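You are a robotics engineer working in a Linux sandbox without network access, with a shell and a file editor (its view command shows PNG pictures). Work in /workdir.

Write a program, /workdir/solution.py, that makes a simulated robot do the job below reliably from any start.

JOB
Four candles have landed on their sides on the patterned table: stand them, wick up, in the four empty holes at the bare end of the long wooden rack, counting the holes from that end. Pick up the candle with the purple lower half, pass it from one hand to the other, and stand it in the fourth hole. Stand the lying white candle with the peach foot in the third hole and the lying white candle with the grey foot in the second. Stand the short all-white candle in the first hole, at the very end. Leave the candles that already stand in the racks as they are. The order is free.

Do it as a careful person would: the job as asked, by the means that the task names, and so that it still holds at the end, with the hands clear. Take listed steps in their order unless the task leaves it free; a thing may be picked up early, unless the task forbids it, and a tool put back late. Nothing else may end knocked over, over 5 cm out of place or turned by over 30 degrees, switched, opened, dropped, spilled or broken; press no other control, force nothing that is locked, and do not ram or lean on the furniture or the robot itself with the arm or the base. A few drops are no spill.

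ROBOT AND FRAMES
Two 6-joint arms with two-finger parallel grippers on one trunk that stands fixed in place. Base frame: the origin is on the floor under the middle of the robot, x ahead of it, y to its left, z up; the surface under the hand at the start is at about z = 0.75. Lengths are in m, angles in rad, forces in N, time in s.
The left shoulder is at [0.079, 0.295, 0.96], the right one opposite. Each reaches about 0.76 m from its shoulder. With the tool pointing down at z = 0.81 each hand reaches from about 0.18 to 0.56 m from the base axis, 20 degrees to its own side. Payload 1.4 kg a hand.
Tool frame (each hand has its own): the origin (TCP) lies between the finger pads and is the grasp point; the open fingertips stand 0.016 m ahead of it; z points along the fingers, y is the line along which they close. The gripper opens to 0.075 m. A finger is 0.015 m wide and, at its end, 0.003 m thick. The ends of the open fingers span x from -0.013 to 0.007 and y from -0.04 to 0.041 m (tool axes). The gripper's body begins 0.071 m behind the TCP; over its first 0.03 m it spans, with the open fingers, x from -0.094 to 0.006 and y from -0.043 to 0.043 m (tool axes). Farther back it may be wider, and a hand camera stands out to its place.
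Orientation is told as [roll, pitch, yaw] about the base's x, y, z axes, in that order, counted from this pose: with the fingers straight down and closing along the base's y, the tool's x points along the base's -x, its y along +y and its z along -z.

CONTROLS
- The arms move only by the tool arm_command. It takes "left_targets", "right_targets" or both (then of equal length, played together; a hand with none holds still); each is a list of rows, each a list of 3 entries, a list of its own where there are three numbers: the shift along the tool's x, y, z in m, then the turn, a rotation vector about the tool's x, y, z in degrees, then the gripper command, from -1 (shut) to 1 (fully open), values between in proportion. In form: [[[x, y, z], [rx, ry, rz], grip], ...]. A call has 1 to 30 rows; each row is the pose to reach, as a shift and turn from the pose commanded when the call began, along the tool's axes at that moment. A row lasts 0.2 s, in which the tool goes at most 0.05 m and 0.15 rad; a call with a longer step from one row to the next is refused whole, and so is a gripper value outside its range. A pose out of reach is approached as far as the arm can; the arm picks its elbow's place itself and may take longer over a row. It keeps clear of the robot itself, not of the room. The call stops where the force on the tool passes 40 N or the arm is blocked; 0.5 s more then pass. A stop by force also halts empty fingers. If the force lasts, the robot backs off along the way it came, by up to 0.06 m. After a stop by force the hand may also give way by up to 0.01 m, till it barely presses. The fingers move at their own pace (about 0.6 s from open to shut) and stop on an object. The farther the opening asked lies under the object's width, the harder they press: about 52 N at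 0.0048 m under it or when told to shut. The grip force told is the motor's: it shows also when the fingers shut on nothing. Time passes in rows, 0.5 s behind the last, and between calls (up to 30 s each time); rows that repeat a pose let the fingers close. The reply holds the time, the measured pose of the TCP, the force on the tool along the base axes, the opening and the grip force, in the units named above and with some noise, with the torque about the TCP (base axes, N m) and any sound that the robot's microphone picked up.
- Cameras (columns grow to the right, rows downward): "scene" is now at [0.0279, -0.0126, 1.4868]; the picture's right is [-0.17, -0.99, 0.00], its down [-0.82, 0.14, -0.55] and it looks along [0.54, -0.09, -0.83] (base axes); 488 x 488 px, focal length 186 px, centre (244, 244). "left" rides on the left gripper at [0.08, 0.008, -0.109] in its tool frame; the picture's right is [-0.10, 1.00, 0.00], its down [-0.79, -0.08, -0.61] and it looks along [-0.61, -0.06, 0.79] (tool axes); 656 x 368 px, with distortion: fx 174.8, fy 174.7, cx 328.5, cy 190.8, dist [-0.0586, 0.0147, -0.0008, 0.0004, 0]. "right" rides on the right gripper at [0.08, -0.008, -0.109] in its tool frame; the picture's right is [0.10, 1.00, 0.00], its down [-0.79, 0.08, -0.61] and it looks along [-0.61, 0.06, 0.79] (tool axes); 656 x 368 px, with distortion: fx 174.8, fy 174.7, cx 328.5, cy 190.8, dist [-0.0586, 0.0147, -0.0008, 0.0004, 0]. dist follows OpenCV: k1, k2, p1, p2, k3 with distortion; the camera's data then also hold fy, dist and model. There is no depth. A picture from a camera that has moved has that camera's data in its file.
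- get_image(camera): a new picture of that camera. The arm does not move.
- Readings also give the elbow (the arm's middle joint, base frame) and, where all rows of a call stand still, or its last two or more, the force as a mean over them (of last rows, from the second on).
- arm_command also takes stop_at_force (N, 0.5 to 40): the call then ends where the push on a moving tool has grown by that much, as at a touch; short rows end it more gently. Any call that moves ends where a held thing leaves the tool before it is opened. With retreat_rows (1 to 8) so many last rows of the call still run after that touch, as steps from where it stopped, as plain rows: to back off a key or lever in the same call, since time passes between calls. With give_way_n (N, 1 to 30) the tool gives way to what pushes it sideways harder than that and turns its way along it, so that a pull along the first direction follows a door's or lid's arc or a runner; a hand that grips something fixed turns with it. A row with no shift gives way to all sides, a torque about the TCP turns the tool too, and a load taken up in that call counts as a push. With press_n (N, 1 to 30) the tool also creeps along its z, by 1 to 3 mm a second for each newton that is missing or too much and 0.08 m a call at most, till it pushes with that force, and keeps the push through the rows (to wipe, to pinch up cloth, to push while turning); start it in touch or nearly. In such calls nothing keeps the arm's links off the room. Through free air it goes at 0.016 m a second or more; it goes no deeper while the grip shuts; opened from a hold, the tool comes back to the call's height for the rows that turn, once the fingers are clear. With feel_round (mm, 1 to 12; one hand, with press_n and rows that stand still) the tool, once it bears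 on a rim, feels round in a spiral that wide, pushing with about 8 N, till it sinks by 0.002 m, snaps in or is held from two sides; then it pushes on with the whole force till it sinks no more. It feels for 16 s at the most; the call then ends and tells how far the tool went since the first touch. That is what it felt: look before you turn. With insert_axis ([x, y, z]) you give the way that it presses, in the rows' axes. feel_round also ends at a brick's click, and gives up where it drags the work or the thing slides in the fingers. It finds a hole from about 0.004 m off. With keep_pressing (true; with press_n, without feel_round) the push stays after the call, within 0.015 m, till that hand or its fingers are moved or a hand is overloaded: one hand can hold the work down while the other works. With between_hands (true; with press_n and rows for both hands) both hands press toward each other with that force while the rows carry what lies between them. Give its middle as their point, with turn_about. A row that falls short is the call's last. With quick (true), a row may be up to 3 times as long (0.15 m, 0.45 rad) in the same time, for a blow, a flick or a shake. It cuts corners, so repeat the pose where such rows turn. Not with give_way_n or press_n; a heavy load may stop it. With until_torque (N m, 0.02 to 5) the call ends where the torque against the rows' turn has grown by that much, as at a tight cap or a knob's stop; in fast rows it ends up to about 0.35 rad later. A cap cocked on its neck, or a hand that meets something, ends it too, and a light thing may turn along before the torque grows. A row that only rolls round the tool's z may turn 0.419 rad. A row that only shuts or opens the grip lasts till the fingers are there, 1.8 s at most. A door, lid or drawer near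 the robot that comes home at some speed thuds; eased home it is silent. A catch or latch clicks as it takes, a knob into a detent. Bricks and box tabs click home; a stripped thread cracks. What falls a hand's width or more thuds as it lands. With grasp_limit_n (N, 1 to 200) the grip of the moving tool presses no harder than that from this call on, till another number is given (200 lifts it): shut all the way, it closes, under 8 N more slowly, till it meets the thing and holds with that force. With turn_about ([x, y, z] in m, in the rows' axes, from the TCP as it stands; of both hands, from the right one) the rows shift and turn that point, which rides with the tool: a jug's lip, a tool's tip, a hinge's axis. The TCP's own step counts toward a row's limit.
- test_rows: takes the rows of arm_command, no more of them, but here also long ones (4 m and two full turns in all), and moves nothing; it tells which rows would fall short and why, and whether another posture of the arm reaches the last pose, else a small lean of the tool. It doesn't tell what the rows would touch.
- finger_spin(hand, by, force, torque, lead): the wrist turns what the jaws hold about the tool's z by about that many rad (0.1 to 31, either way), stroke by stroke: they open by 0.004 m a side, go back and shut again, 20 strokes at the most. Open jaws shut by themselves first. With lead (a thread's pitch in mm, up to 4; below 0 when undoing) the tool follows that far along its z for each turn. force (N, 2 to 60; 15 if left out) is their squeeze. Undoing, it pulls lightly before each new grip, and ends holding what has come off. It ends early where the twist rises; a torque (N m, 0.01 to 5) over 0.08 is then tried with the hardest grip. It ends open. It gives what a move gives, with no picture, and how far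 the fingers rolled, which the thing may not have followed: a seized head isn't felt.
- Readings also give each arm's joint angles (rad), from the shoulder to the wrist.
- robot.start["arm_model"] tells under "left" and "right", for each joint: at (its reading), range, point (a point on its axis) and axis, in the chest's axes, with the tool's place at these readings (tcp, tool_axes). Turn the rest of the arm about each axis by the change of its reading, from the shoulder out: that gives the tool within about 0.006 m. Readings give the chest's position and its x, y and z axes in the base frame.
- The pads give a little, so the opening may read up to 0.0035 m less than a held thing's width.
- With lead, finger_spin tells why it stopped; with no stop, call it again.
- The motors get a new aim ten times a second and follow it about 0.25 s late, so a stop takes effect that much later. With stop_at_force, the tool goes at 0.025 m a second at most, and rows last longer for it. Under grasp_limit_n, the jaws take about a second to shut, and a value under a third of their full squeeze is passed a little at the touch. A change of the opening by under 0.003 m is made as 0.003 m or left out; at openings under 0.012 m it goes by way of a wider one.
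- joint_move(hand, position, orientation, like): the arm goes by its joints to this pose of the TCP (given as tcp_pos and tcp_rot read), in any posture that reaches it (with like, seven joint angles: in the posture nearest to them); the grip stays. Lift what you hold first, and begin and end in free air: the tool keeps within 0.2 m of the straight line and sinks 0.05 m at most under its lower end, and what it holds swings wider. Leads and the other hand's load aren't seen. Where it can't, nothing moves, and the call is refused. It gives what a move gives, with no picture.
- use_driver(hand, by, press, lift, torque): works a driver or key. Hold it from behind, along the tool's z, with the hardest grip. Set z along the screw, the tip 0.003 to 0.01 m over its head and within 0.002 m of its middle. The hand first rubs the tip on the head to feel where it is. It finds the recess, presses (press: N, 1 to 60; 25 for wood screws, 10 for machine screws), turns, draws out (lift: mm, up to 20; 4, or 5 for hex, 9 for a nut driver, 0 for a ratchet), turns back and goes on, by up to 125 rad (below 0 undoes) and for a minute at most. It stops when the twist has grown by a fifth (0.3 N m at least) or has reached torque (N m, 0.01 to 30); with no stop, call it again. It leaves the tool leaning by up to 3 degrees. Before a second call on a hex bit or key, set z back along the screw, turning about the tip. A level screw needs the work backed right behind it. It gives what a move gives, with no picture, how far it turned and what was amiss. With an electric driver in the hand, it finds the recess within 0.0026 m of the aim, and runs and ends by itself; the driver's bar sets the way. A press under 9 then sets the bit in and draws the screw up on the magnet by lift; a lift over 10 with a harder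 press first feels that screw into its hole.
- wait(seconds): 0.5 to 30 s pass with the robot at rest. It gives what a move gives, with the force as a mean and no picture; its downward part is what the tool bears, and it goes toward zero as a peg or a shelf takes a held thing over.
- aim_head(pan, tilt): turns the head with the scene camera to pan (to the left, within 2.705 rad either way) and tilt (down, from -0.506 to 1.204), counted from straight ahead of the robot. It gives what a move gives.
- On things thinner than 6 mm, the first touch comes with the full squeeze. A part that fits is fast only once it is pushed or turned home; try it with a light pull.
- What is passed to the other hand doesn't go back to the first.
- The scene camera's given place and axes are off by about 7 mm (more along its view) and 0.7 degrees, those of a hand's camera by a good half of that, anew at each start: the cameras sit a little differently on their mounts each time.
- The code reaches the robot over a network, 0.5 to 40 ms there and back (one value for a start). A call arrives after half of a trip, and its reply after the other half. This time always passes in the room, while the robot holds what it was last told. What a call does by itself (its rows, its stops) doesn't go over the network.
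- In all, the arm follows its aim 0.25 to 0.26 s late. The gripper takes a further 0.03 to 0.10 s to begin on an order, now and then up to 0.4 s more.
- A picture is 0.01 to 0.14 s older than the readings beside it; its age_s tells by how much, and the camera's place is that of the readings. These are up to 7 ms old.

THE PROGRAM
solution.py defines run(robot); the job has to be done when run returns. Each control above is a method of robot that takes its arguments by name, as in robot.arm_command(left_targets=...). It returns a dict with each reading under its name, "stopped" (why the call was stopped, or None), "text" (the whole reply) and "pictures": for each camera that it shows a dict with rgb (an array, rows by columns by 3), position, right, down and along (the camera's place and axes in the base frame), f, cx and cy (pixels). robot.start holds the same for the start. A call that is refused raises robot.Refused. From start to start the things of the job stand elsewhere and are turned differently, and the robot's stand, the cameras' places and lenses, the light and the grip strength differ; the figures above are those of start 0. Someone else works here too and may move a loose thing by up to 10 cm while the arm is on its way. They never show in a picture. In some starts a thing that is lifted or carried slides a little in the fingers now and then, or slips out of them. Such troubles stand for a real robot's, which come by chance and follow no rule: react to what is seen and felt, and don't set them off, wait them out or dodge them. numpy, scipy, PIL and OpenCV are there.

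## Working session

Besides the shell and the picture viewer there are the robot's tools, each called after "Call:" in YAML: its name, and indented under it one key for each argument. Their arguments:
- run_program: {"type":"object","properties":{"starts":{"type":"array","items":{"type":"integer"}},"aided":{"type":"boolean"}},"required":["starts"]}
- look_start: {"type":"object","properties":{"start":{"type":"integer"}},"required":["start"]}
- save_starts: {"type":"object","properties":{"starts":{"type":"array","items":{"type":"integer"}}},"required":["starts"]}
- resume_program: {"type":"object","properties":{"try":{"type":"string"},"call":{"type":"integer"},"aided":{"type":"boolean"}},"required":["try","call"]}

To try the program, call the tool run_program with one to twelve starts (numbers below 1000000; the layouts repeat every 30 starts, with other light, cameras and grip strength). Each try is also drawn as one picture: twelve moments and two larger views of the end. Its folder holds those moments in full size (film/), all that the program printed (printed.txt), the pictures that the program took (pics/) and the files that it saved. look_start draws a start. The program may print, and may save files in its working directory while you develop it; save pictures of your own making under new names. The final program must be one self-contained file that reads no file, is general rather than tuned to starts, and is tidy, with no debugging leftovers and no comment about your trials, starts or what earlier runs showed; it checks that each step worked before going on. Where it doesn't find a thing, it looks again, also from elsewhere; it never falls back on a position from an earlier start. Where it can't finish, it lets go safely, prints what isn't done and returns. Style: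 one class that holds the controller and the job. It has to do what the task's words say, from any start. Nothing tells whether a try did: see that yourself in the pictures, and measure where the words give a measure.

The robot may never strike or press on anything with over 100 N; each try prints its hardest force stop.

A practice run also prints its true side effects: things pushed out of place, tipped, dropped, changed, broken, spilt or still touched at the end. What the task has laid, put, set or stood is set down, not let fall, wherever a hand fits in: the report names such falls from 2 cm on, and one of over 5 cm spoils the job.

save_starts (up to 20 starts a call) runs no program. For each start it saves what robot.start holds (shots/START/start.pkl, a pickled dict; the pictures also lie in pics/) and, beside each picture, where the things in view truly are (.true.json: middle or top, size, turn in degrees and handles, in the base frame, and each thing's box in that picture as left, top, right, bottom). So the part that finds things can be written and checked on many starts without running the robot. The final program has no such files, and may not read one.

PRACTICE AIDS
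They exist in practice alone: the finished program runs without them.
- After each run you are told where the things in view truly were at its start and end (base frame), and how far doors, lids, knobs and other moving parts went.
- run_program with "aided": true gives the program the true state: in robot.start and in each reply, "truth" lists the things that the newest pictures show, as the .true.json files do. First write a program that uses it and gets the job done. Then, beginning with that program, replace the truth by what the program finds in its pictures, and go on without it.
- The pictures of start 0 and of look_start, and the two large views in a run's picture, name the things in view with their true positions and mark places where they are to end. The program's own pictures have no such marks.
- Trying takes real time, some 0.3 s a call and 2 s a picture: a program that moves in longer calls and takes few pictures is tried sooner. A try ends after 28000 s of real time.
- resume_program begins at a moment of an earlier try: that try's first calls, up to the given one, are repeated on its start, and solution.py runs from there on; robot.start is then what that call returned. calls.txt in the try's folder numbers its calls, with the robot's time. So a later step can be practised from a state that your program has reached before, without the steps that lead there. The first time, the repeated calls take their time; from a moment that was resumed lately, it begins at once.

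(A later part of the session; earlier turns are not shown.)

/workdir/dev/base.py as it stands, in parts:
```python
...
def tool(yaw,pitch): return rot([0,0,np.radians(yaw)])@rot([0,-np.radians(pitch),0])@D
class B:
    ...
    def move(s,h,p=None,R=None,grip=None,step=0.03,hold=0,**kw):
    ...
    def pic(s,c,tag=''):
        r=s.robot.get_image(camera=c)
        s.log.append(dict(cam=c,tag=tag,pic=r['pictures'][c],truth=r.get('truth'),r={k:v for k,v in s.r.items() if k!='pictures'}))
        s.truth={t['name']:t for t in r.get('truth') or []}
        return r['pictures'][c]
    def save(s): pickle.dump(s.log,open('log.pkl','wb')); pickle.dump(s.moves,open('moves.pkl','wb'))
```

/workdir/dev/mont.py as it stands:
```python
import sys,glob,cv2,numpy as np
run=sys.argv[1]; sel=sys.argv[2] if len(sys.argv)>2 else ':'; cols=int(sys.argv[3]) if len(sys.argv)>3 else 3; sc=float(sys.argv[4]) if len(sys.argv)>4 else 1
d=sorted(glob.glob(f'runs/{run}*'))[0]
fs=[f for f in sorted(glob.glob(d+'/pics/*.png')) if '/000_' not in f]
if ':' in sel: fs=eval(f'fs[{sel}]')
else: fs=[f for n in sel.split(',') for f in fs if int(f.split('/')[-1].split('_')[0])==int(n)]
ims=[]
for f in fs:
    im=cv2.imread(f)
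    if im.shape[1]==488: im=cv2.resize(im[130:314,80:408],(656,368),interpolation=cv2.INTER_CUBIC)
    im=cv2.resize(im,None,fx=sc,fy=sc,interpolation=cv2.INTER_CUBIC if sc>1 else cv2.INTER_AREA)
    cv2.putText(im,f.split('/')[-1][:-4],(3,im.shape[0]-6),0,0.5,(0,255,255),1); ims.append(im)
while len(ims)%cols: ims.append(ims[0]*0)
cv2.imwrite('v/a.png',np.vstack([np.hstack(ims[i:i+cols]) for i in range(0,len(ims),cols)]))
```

View /workdir/v/a.png

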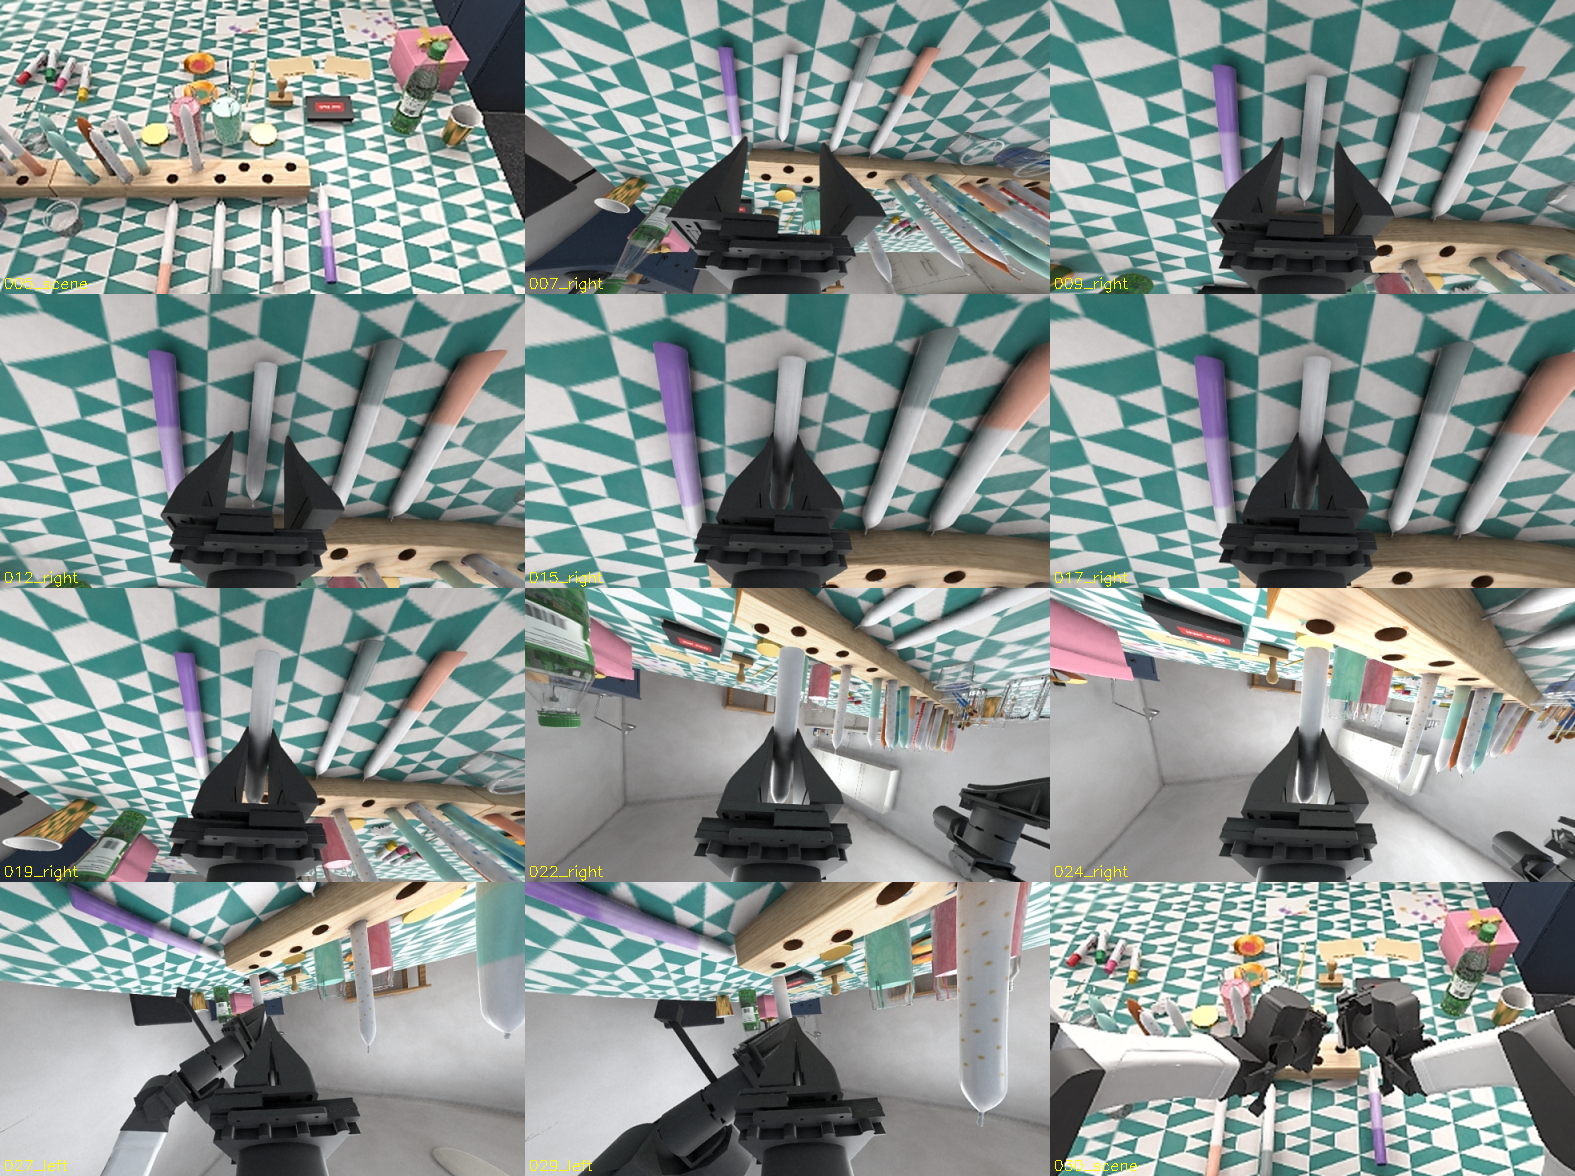

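```bash
cd /workdir; cat > dev/m_scene.py <<'E'
import cv2,numpy as np
ims=[]
for s in range(20):
    im=cv2.imread(f'shots/{s}/pics/000_scene.png')[170:330,130:330]
    im=cv2.resize(im,None,fx=2,fy=2,interpolation=cv2.INTER_CUBIC); cv2.putText(im,str(s),(3,20),0,0.7,(0,0,255),2); ims.append(im)
cv2.imwrite('v/a.png',np.vstack([np.hstack(ims[i:i+5]) for i in range(0,20,5)]))
E
python dev/m_scene.py
```

```text
(no output)
```

View /workdir/v/a.png

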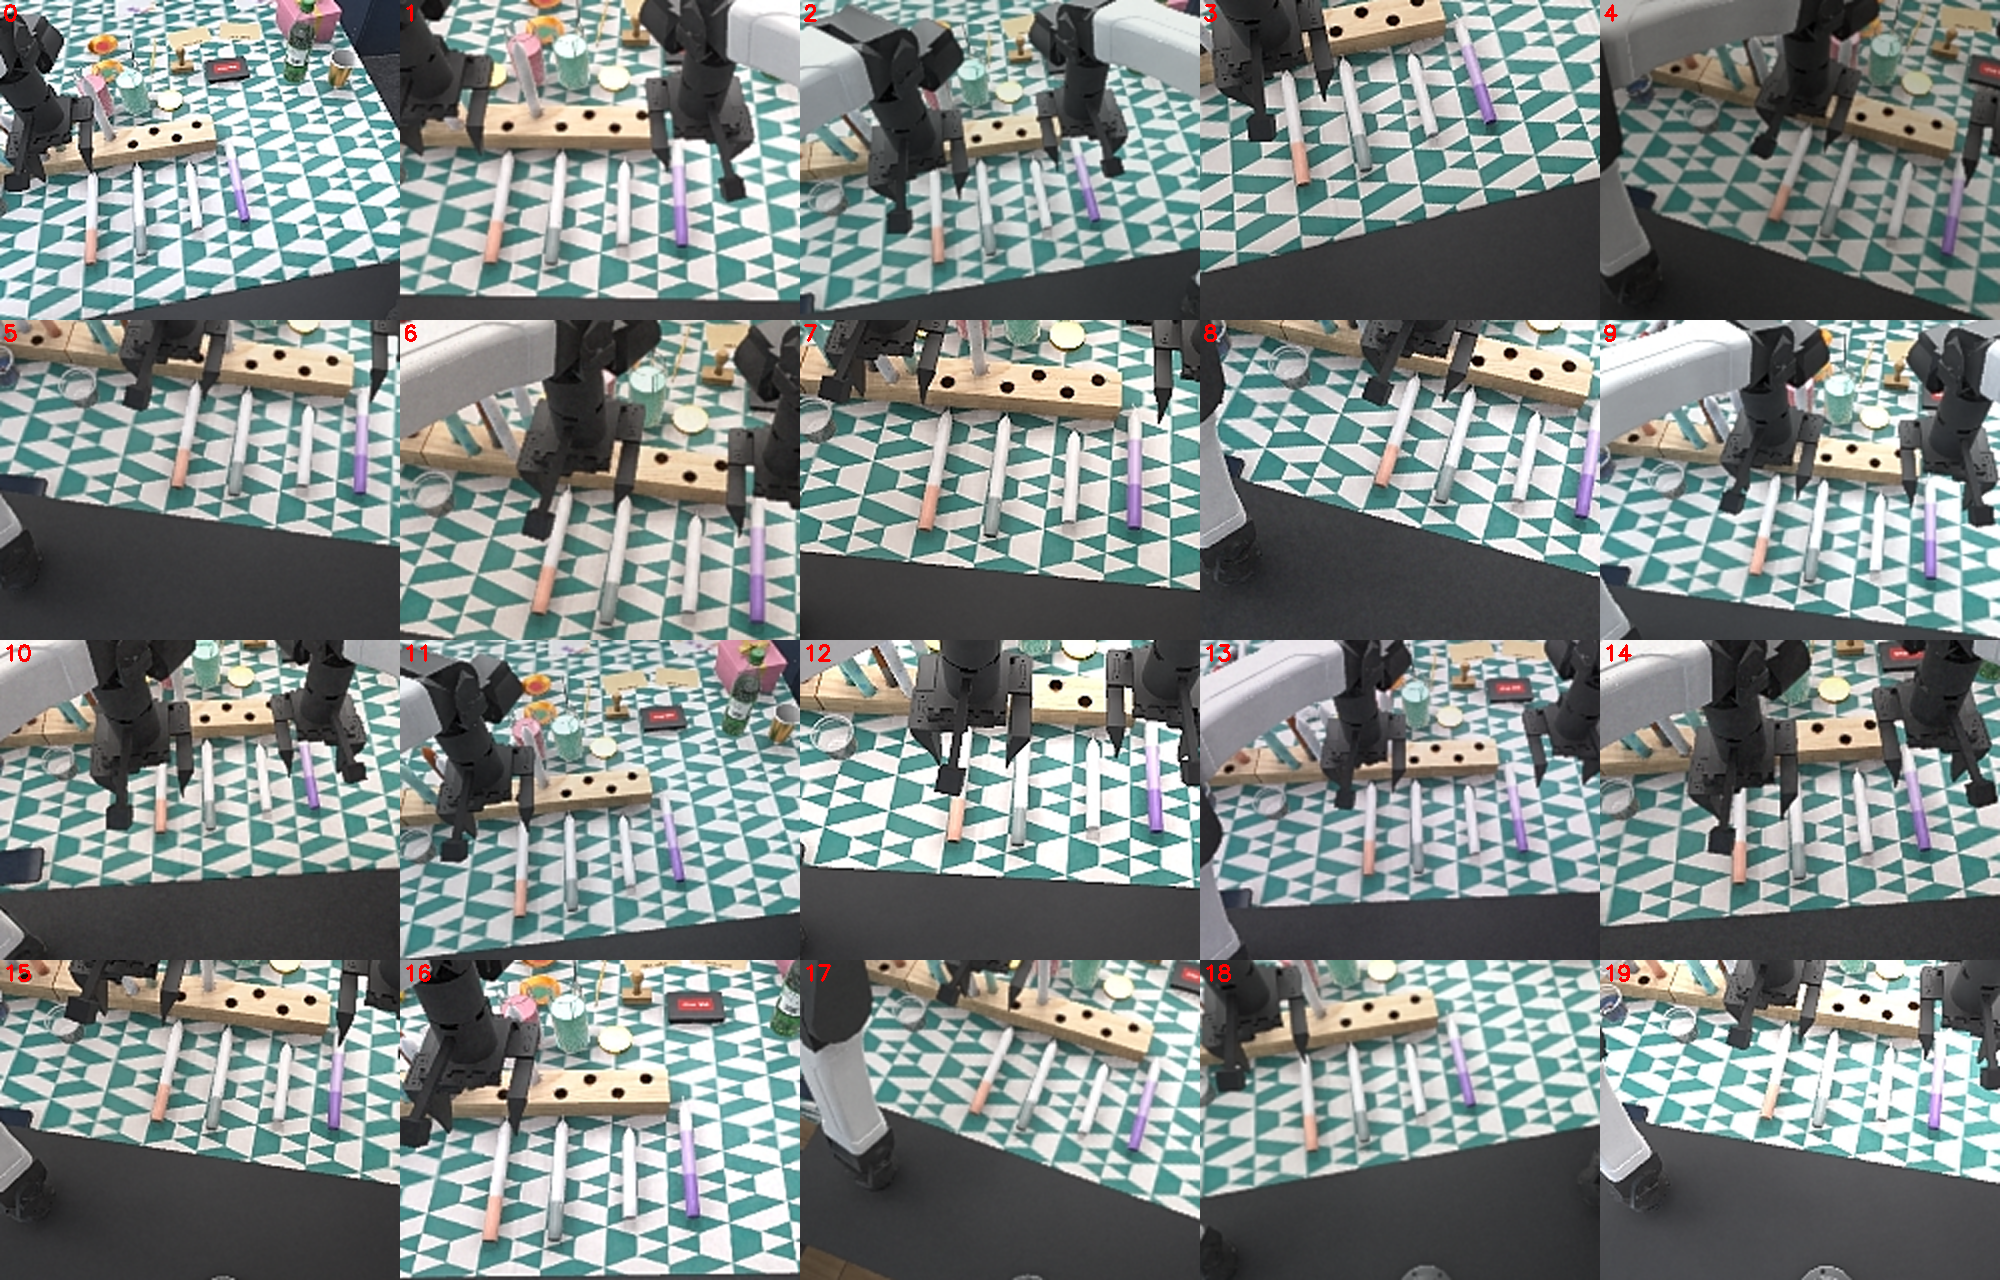

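```bash
cd /workdir; cat > dev/c.py <<'E'
import pickle,numpy as np
from scipy.spatial.transform import Rotation as Rot
np.set_printoptions(precision=3,suppress=True,linewidth=200)
for s in range(20):
    d=pickle.load(open(f'shots/{s}/start.pkl','rb'))
    o=f"{s} f={d['pictures']['scene']['f']:.0f} {np.array(d['pictures']['scene']['position'])} ch {d['chest position'][2]} "
    for h in ['left','right']:
        p=d['pictures'][h]; R=Rot.from_euler('xyz',d[h+'_tcp_rot']).as_matrix()@np.diag([-1,1,-1])
        o+=f"| {p['rgb'].shape[:2]} {p['f']:.0f} {p['cy']:.0f} {R.T@(np.array(p['position'])-d[h+'_tcp_pos'])} {R.T@p['along']}"
    print(o)
print(d.keys())
E
python dev/c.py
cat dev/base.py > solution.py; cat >> solution.py <<'E'
B.show=lambda *a:None
def run(robot):
    s=B(robot)
    s.move('left',[0.25,0.45,1.0],tool(0,0))
    s.move('right',[0.25,-0.45,1.0],tool(0,0))
    for t in (1.2,1.0,0.85,0.7):
        s.r=robot.aim_head(pan=0,tilt=t); s.pic('scene','survey')
    s.save()
E
```

```text
0 f=186 [ 0.028 -0.013  1.487] ch 0.96 | (368, 656) 175 191 [ 0.081  0.008 -0.11 ] [-0.608 -0.059  0.792]| (368, 656) 175 191 [ 0.08  -0.007 -0.109] [-0.609  0.061  0.791]
1 f=221 [0.026 0.002 1.484] ch 0.9601 | (368, 656) 175 191 [ 0.08   0.008 -0.11 ] [-0.608 -0.06   0.791]| (368, 656) 175 191 [ 0.079 -0.008 -0.109] [-0.608  0.058  0.792]
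2 f=188 [ 0.026 -0.013  1.485] ch 0.96 | (368, 656) 175 191 [ 0.08   0.008 -0.11 ] [-0.609 -0.061  0.79 ]| (368, 656) 175 191 [ 0.079 -0.009 -0.11 ] [-0.609  0.059  0.791]
3 f=237 [ 0.012 -0.015  1.474] ch 0.9599 | (368, 656) 175 191 [ 0.08   0.007 -0.11 ] [-0.609 -0.058  0.791]| (368, 656) 175 191 [ 0.082 -0.008 -0.109] [-0.609  0.062  0.791]
4 f=203 [0.021 0.02  1.482] ch 0.9598 | (368, 656) 175 191 [ 0.08   0.008 -0.11 ] [-0.609 -0.059  0.791]| (368, 656) 175 191 [ 0.079 -0.009 -0.109] [-0.61  0.06  0.79]
5 f=211 [0.012 0.008 1.473] ch 0.9599 | (368, 656) 175 191 [ 0.08   0.007 -0.11 ] [-0.61  -0.058  0.79 ]| (368, 656) 175 191 [ 0.081 -0.008 -0.109] [-0.61   0.061  0.79 ]
6 f=251 [0.029 0.011 1.487] ch 0.9599 | (368, 656) 175 191 [ 0.08   0.008 -0.11 ] [-0.61 -0.06  0.79]| (368, 656) 175 191 [ 0.079 -0.008 -0.109] [-0.609  0.06   0.791]
7 f=244 [0.018 0.007 1.477] ch 0.96 | (368, 656) 175 191 [ 0.081  0.007 -0.11 ] [-0.609 -0.059  0.791]| (368, 656) 175 191 [ 0.08  -0.007 -0.109] [-0.609  0.06   0.791]
8 f=235 [0.012 0.016 1.474] ch 0.96 | (368, 656) 175 191 [ 0.08   0.008 -0.11 ] [-0.608 -0.059  0.792]| (368, 656) 175 191 [ 0.08  -0.006 -0.109] [-0.608  0.059  0.792]
9 f=200 [0.027 0.009 1.486] ch 0.9599 | (368, 656) 175 191 [ 0.08   0.007 -0.11 ] [-0.609 -0.061  0.791]| (368, 656) 175 191 [ 0.082 -0.008 -0.109] [-0.61   0.059  0.791]
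10 f=190 [ 0.021 -0.004  1.479] ch 0.9598 | (368, 656) 175 191 [ 0.08   0.008 -0.11 ] [-0.61 -0.06  0.79]| (368, 656) 175 191 [ 0.079 -0.008 -0.109] [-0.61   0.058  0.791]
11 f=188 [ 0.028 -0.008  1.487] ch 0.96 | (368, 656) 175 191 [ 0.08   0.008 -0.11 ] [-0.609 -0.059  0.791]| (368, 656) 175 191 [ 0.079 -0.007 -0.109] [-0.608  0.061  0.791]
12 f=241 [0.016 0.004 1.475] ch 0.9602 | (368, 656) 175 191 [ 0.08   0.007 -0.11 ] [-0.61  -0.058  0.79 ]| (368, 656) 175 191 [ 0.081 -0.009 -0.109] [-0.609  0.061  0.79 ]
13 f=182 [ 0.024 -0.003  1.482] ch 0.9601 | (368, 656) 175 191 [ 0.08   0.007 -0.11 ] [-0.609 -0.061  0.791]| (368, 656) 175 191 [ 0.081 -0.008 -0.109] [-0.61   0.058  0.79 ]
14 f=220 [ 0.022 -0.006  1.48 ] ch 0.96 | (368, 656) 175 191 [ 0.08   0.007 -0.11 ] [-0.609 -0.06   0.791]| (368, 656) 175 191 [ 0.081 -0.008 -0.109] [-0.609  0.059  0.791]
15 f=208 [0.012 0.009 1.473] ch 0.9598 | (368, 656) 175 191 [ 0.08   0.008 -0.11 ] [-0.61 -0.06  0.79]| (368, 656) 175 191 [ 0.079 -0.007 -0.109] [-0.61   0.059  0.79 ]
16 f=236 [ 0.026 -0.001  1.484] ch 0.96 | (368, 656) 175 191 [ 0.08   0.008 -0.11 ] [-0.609 -0.06   0.791]| (368, 656) 175 191 [ 0.081 -0.009 -0.11 ] [-0.609  0.058  0.791]
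17 f=195 [0.009 0.02  1.473] ch 0.96 | (368, 656) 175 191 [ 0.08   0.008 -0.11 ] [-0.61  -0.061  0.79 ]| (368, 656) 175 191 [ 0.08  -0.007 -0.109] [-0.609  0.059  0.79 ]
18 f=196 [ 0.012 -0.011  1.473] ch 0.9599 | (368, 656) 175 191 [ 0.081  0.008 -0.11 ] [-0.611 -0.059  0.79 ]| (368, 656) 175 191 [ 0.08  -0.007 -0.109] [-0.61  0.06  0.79]
19 f=199 [0.012 0.01  1.472] ch 0.96 | (368, 656) 175 191 [ 0.08   0.007 -0.11 ] [-0.609 -0.061  0.791]| (368, 656) 175 191 [ 0.081 -0.008 -0.109] [-0.61  0.06  0.79]
dict_keys(['stopped', 'text', 'time_s', 'left_tcp_pos', 'left_tcp_rot', 'left_contact_force', 'left_ft_torque', 'left_grip_width', 'left_finger_force', 'left_joint angles', 'left_elbow', 'right_tcp_pos', 'right_tcp_rot', 'right_contact_force', 'right_ft_torque', 'right_grip_width', 'right_finger_force', 'right_joint angles', 'right_elbow', 'chest position', 'chest axes', 'head pan, tilt', 'pictures', 'arm_model'])
```

Call:
run_program:
  starts: [12,19]
  aided: true

```text
start 12: the program ran to its end; ended at 10 s after 10 calls; force stops 0; side effects: none; picture: runs/008_start12/film.png
truly, at the start (base frame, m): lilac dipped candle middle [0.383, -0.2, 0.761], turned 90.0 degrees; third free rack hole top [0.482, 0.018, 0.773], turned 90.0 degrees; drying block middle [1.572, -1.101, 0.823], turned -145.0 degrees; peach dipped candle middle [0.349, 0.117, 0.761], turned 90.0 degrees; fourth free rack hole top [0.512, -0.032, 0.773], turned 90.0 degrees; grey dipped candle middle [0.349, 0.017, 0.761], turned 90.0 degrees; fifth free rack hole top [0.482, -0.082, 0.773], turned 90.0 degrees; short candle middle [0.357, -0.1, 0.761], turned 90.0 degrees; last free rack hole top [0.512, -0.132, 0.773], turned 90.0 degrees; gold dot candle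 middle [0.512, 0.068, 0.886], turned -150.0 degrees; dotted candle middle [0.475, 0.217, 0.875], turned 159.0 degrees; mint dipped candle middle [0.499, 0.181, 0.875], turned 161.0 degrees; copper painted candle middle [0.497, 0.247, 0.876], turned 160.0 degrees; end drying rack middle [0.498, 0.1, 0.773], turned 90.0 degrees; cloud pattern candle middle [0.472, 0.289, 0.875], turned 157.0 degrees; spotted candle middle [0.498, 0.314, 0.878], turned 159.0 degrees
truly, at the end (base frame, m): lilac dipped candle middle [0.383, -0.2, 0.761], turned 90.0 degrees; third free rack hole top [0.482, 0.018, 0.773], turned 90.0 degrees; drying block middle [1.572, -1.101, 0.823], turned -145.0 degrees; peach dipped candle middle [0.349, 0.117, 0.761], turned 90.0 degrees; fourth free rack hole top [0.512, -0.032, 0.773], turned 90.0 degrees; grey dipped candle middle [0.349, 0.017, 0.761], turned 90.0 degrees; fifth free rack hole top [0.482, -0.082, 0.773], turned 90.0 degrees; short candle middle [0.357, -0.1, 0.761], turned 90.0 degrees; last free rack hole top [0.512, -0.132, 0.773], turned 90.0 degrees; paint brush middle [0.402, 0.466, 0.809], turned -43.0 degrees; paint brush middle [0.397, 0.478, 0.804], turned -45.0 degrees; ribbed glass middle [0.315, 0.547, 0.806], turned 90.0 degrees; paint brush middle [0.392, 0.579, 0.821], turned -10.0 degrees; paint brush middle [0.399, 0.574, 0.828], turned -7.0 degrees; mobile phone middle [0.185, 0.418, 0.754], turned 92.0 degrees; paint brush middle [0.407, 0.576, 0.824], turned -4.0 degrees

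start 19: the program ran to its end; ended at 10 s after 10 calls; force stops 0; side effects: none; picture: runs/008_start19/film.png
truly, at the start (base frame, m): lilac dipped candle middle [0.383, -0.15, 0.761], turned 90.0 degrees; third free rack hole top [0.482, 0.069, 0.773], turned 90.0 degrees; drying block middle [1.672, -1.049, 0.823], turned 57.0 degrees; peach dipped candle middle [0.348, 0.168, 0.761], turned 90.0 degrees; fourth free rack hole top [0.512, 0.019, 0.773], turned 90.0 degrees; grey dipped candle middle [0.349, 0.068, 0.761], turned 90.0 degrees; fifth free rack hole top [0.482, -0.031, 0.773], turned 90.0 degrees; short candle middle [0.357, -0.05, 0.761], turned 90.0 degrees; last free rack hole top [0.512, -0.081, 0.773], turned 90.0 degrees; gold dot candle middle [0.512, 0.119, 0.886], turned -150.0 degrees; dotted candle middle [0.475, 0.267, 0.875], turned 159.0 degrees; mint dipped candle middle [0.498, 0.231, 0.875], turned 161.0 degrees; copper painted candle middle [0.497, 0.297, 0.876], turned 160.0 degrees; end drying rack middle [0.498, 0.15, 0.773], turned 90.0 degrees; cloud pattern candle middle [0.472, 0.339, 0.875], turned 157.0 degrees; spotted candle middle [0.498, 0.364, 0.878], turned 159.0 degrees
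truly, at the end (base frame, m): lilac dipped candle middle [0.383, -0.15, 0.761], turned 90.0 degrees; third free rack hole top [0.482, 0.069, 0.773], turned 90.0 degrees; drying block middle [1.672, -1.049, 0.823], turned 57.0 degrees; peach dipped candle middle [0.348, 0.168, 0.761], turned 90.0 degrees; fourth free rack hole top [0.512, 0.019, 0.773], turned 90.0 degrees; grey dipped candle middle [0.349, 0.068, 0.761], turned 90.0 degrees; fifth free rack hole top [0.482, -0.031, 0.773], turned 90.0 degrees; short candle middle [0.357, -0.05, 0.761], turned 90.0 degrees; last free rack hole top [0.512, -0.081, 0.773], turned 90.0 degrees; paint brush middle [0.402, 0.516, 0.809], turned -43.0 degrees; paint brush middle [0.397, 0.528, 0.804], turned -45.0 degrees; mobile phone middle [0.185, 0.468, 0.754], turned 92.0 degrees; ribbed glass middle [0.315, 0.597, 0.806], turned 90.0 degrees; paint brush middle [0.392, 0.629, 0.821], turned -10.0 degrees; plastic pot middle [0.394, 0.377, 0.775], turned 90.0 degrees; paint brush middle [0.399, 0.624, 0.828], turned -7.0 degrees
```

```bash
cd /workdir; cat > dev/c.py <<'E'
import pickle,numpy as np,cv2
ims=[[l['pic']['rgb'][...,::-1] for l in pickle.load(open(f'runs/008_start{s}/log.pkl','rb'))] for s in (12,19)]
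cv2.imwrite('v/a.png',np.vstack([np.hstack(r) for r in ims]))
E
python dev/c.py
```

```text
(no output)
```

View /workdir/v/a.png

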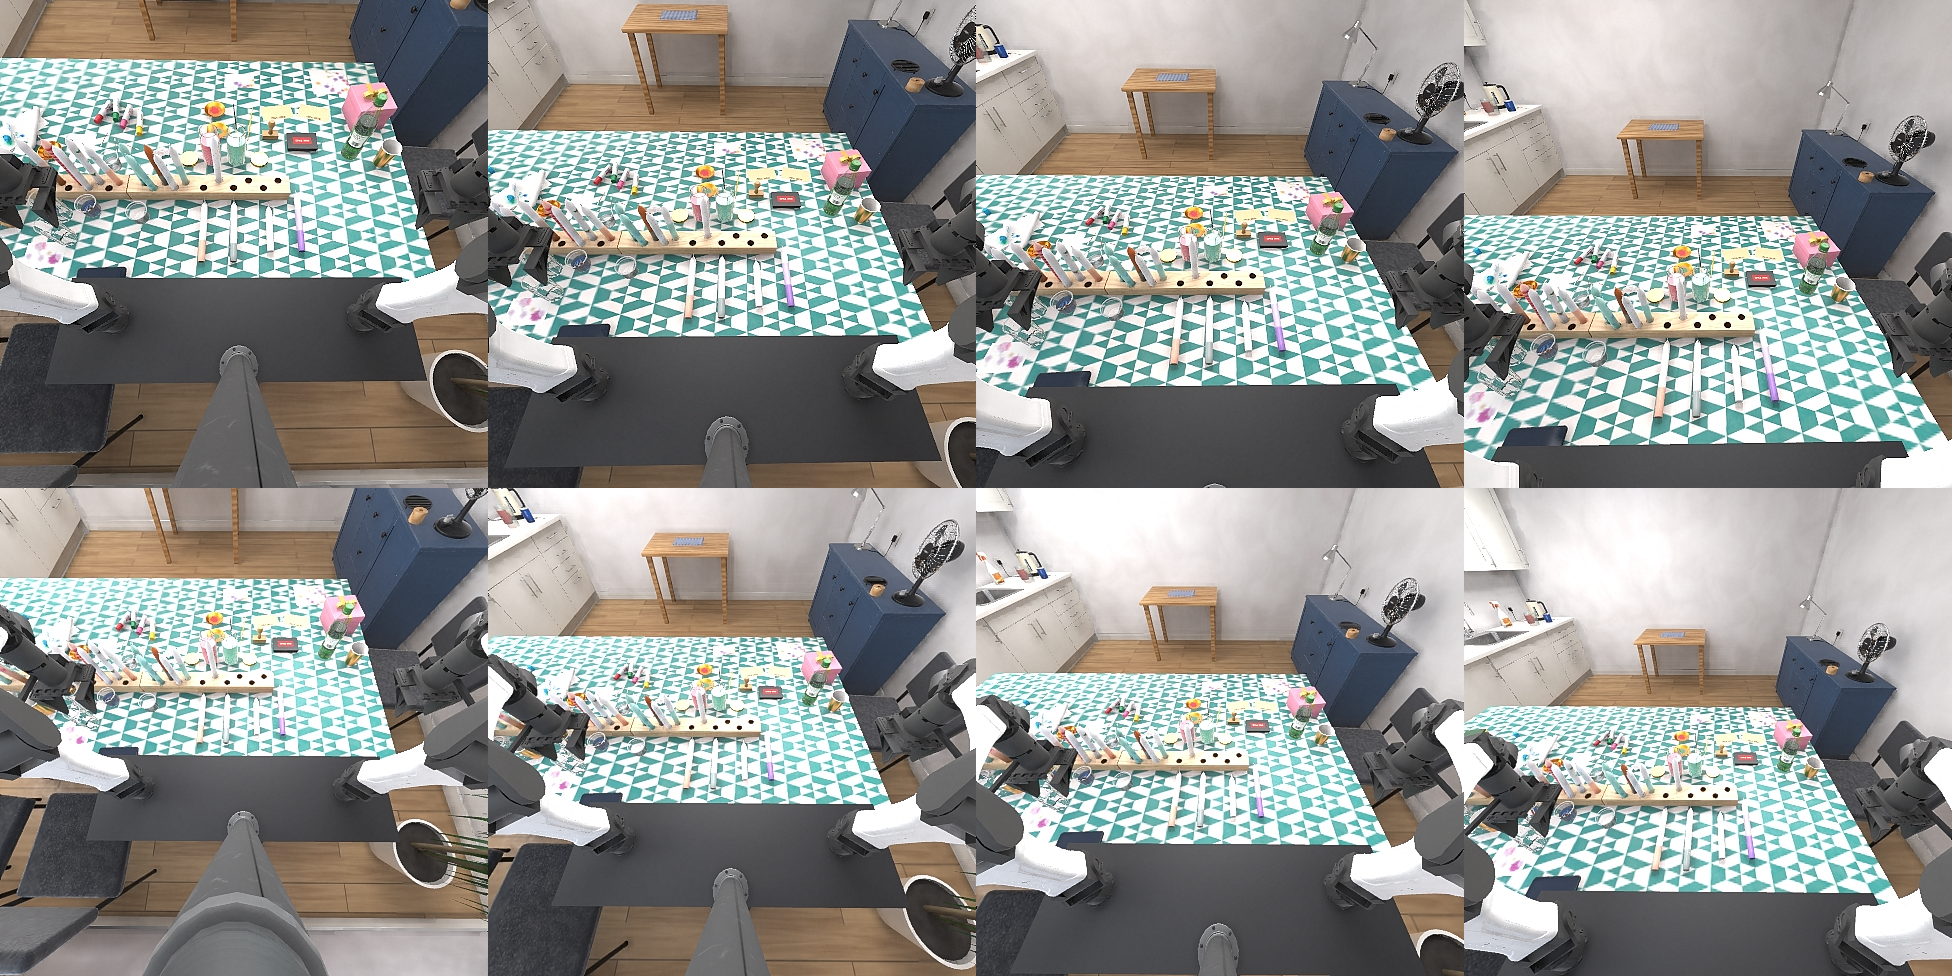

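```bash
cd /workdir; cat > dev/c.py <<'E'
import pickle,numpy as np
log=pickle.load(open('runs/007_start7/log.pkl','rb'))
for i in (4,7,14):
  for t in log[i]['truth']:
    if t['name'] in('short candle',) or (i==14 and t['name'] in ('last free rack hole','end drying rack')): print(t)
d=pickle.load(open('shots/0/start.pkl','rb'))
print(d['arm_model']['right']['range'], d['arm_model']['left']['range'])
print(log[14]['r']['text'][:1500]); print({k:v for k,v in log[14]['pic'].items() if k!='rgb'})
E
python dev/c.py; python dev/mont.py 007_start4 22,24,35,41 2 1.4
```

```text
{'name': 'short candle', 'centre': [0.357, -0.051, 0.761], 'size': [0.022, 0.022, 0.173], 'yaw': 90.0, 'tilt': 90, 'foot_top_z': [0.748, 0.774]}
{'name': 'short candle', 'centre': [0.407, -0.076, 0.967], 'size': [0.022, 0.022, 0.173], 'yaw': 127.0, 'tilt': 13, 'foot_top_z': [0.879, 1.054]}
{'name': 'short candle', 'centre': [0.513, -0.08, 0.894], 'size': [0.022, 0.022, 0.173], 'yaw': 127.0, 'tilt': 2, 'foot_top_z': [0.807, 0.981]}
{'name': 'last free rack hole', 'top': [0.512, -0.082, 0.773], 'size': [0.024, 0.024], 'yaw': 90.0}
{'name': 'end drying rack', 'centre': [0.498, 0.15, 0.773], 'size': [0.542, 0.07, 0.047], 'yaw': 90.0, 'tilt': 0, 'foot_top_z': [0.75, 0.797]}
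[[-2.58309, 3.01942], [-1.53589, 2.05949], [0.0, 0.0], [0.03491, 3.05433], [-1.53589, 1.53589], [0.03491, 3.10669], [-2.05949, 2.05949]] [[-2.58309, 3.01942], [-1.53589, 2.05949], [0.0, 0.0], [0.03491, 3.05433], [-1.53589, 1.53589], [0.03491, 3.10669], [-2.05949, 2.05949]]
time_s: 26.0
left_tcp_pos: [0.4394, -0.0215, 0.9088]
left_tcp_rot: [-0.003, -1.048, -0.602]
left_contact_force: [-3.5, 1.4, 1.5]
left_ft_torque: [0.0, -0.02, 0.07]
left_grip_width: 0.0
left_finger_force: 39.9
left_joint angles: [0.733, 0.325, 0.0, 2.089, -0.316, 1.681, 0.066]
left_elbow: [0.1368, 0.2301, 1.2098]
right_tcp_pos: [0.5076, -0.0835, 0.886]
right_tcp_rot: [0.016, -1.208, 0.417]
right_contact_force: [0.7, 1.8, 2.3]
right_ft_torque: [-0.02, 0.09, -0.07]
right_grip_width: 0.0206
right_finger_force: 52.2
right_joint angles: [0.457, 0.401, 0.0, 2.267, -0.733, 1.593, 0.014]
right_elbow: [0.17, -0.246, 1.2029]
right joints allow a turn about the tool's z of: [2.094, -2.094]
chest position: [0.0002, -0.0001, 0.96]
chest axes: [[1.0, 0.0, 0.0], [0.0, 1.0, 0.0], [0.0, 0.0, 1.0]]
head pan, tilt: [0.0, 1.0]
{'position': array([ 0.3919, -0.1438,  0.85  ]), 'right': array([-0.4484,  0.8896, -0.0864]), 'down': array([-0.297 , -0.057 ,  0.9532]), 'along': array([0.8431, 0.4531, 0.2898]), 'f': 174.8, 'cx': 328.5, 'cy': 190.8, 'fy': 174.7, 'dist': array([-0.0586,  0.0147, -0.0008,  0.0004,  0.    ]), 'model': 'radial', 'age_s': 0.109}
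```

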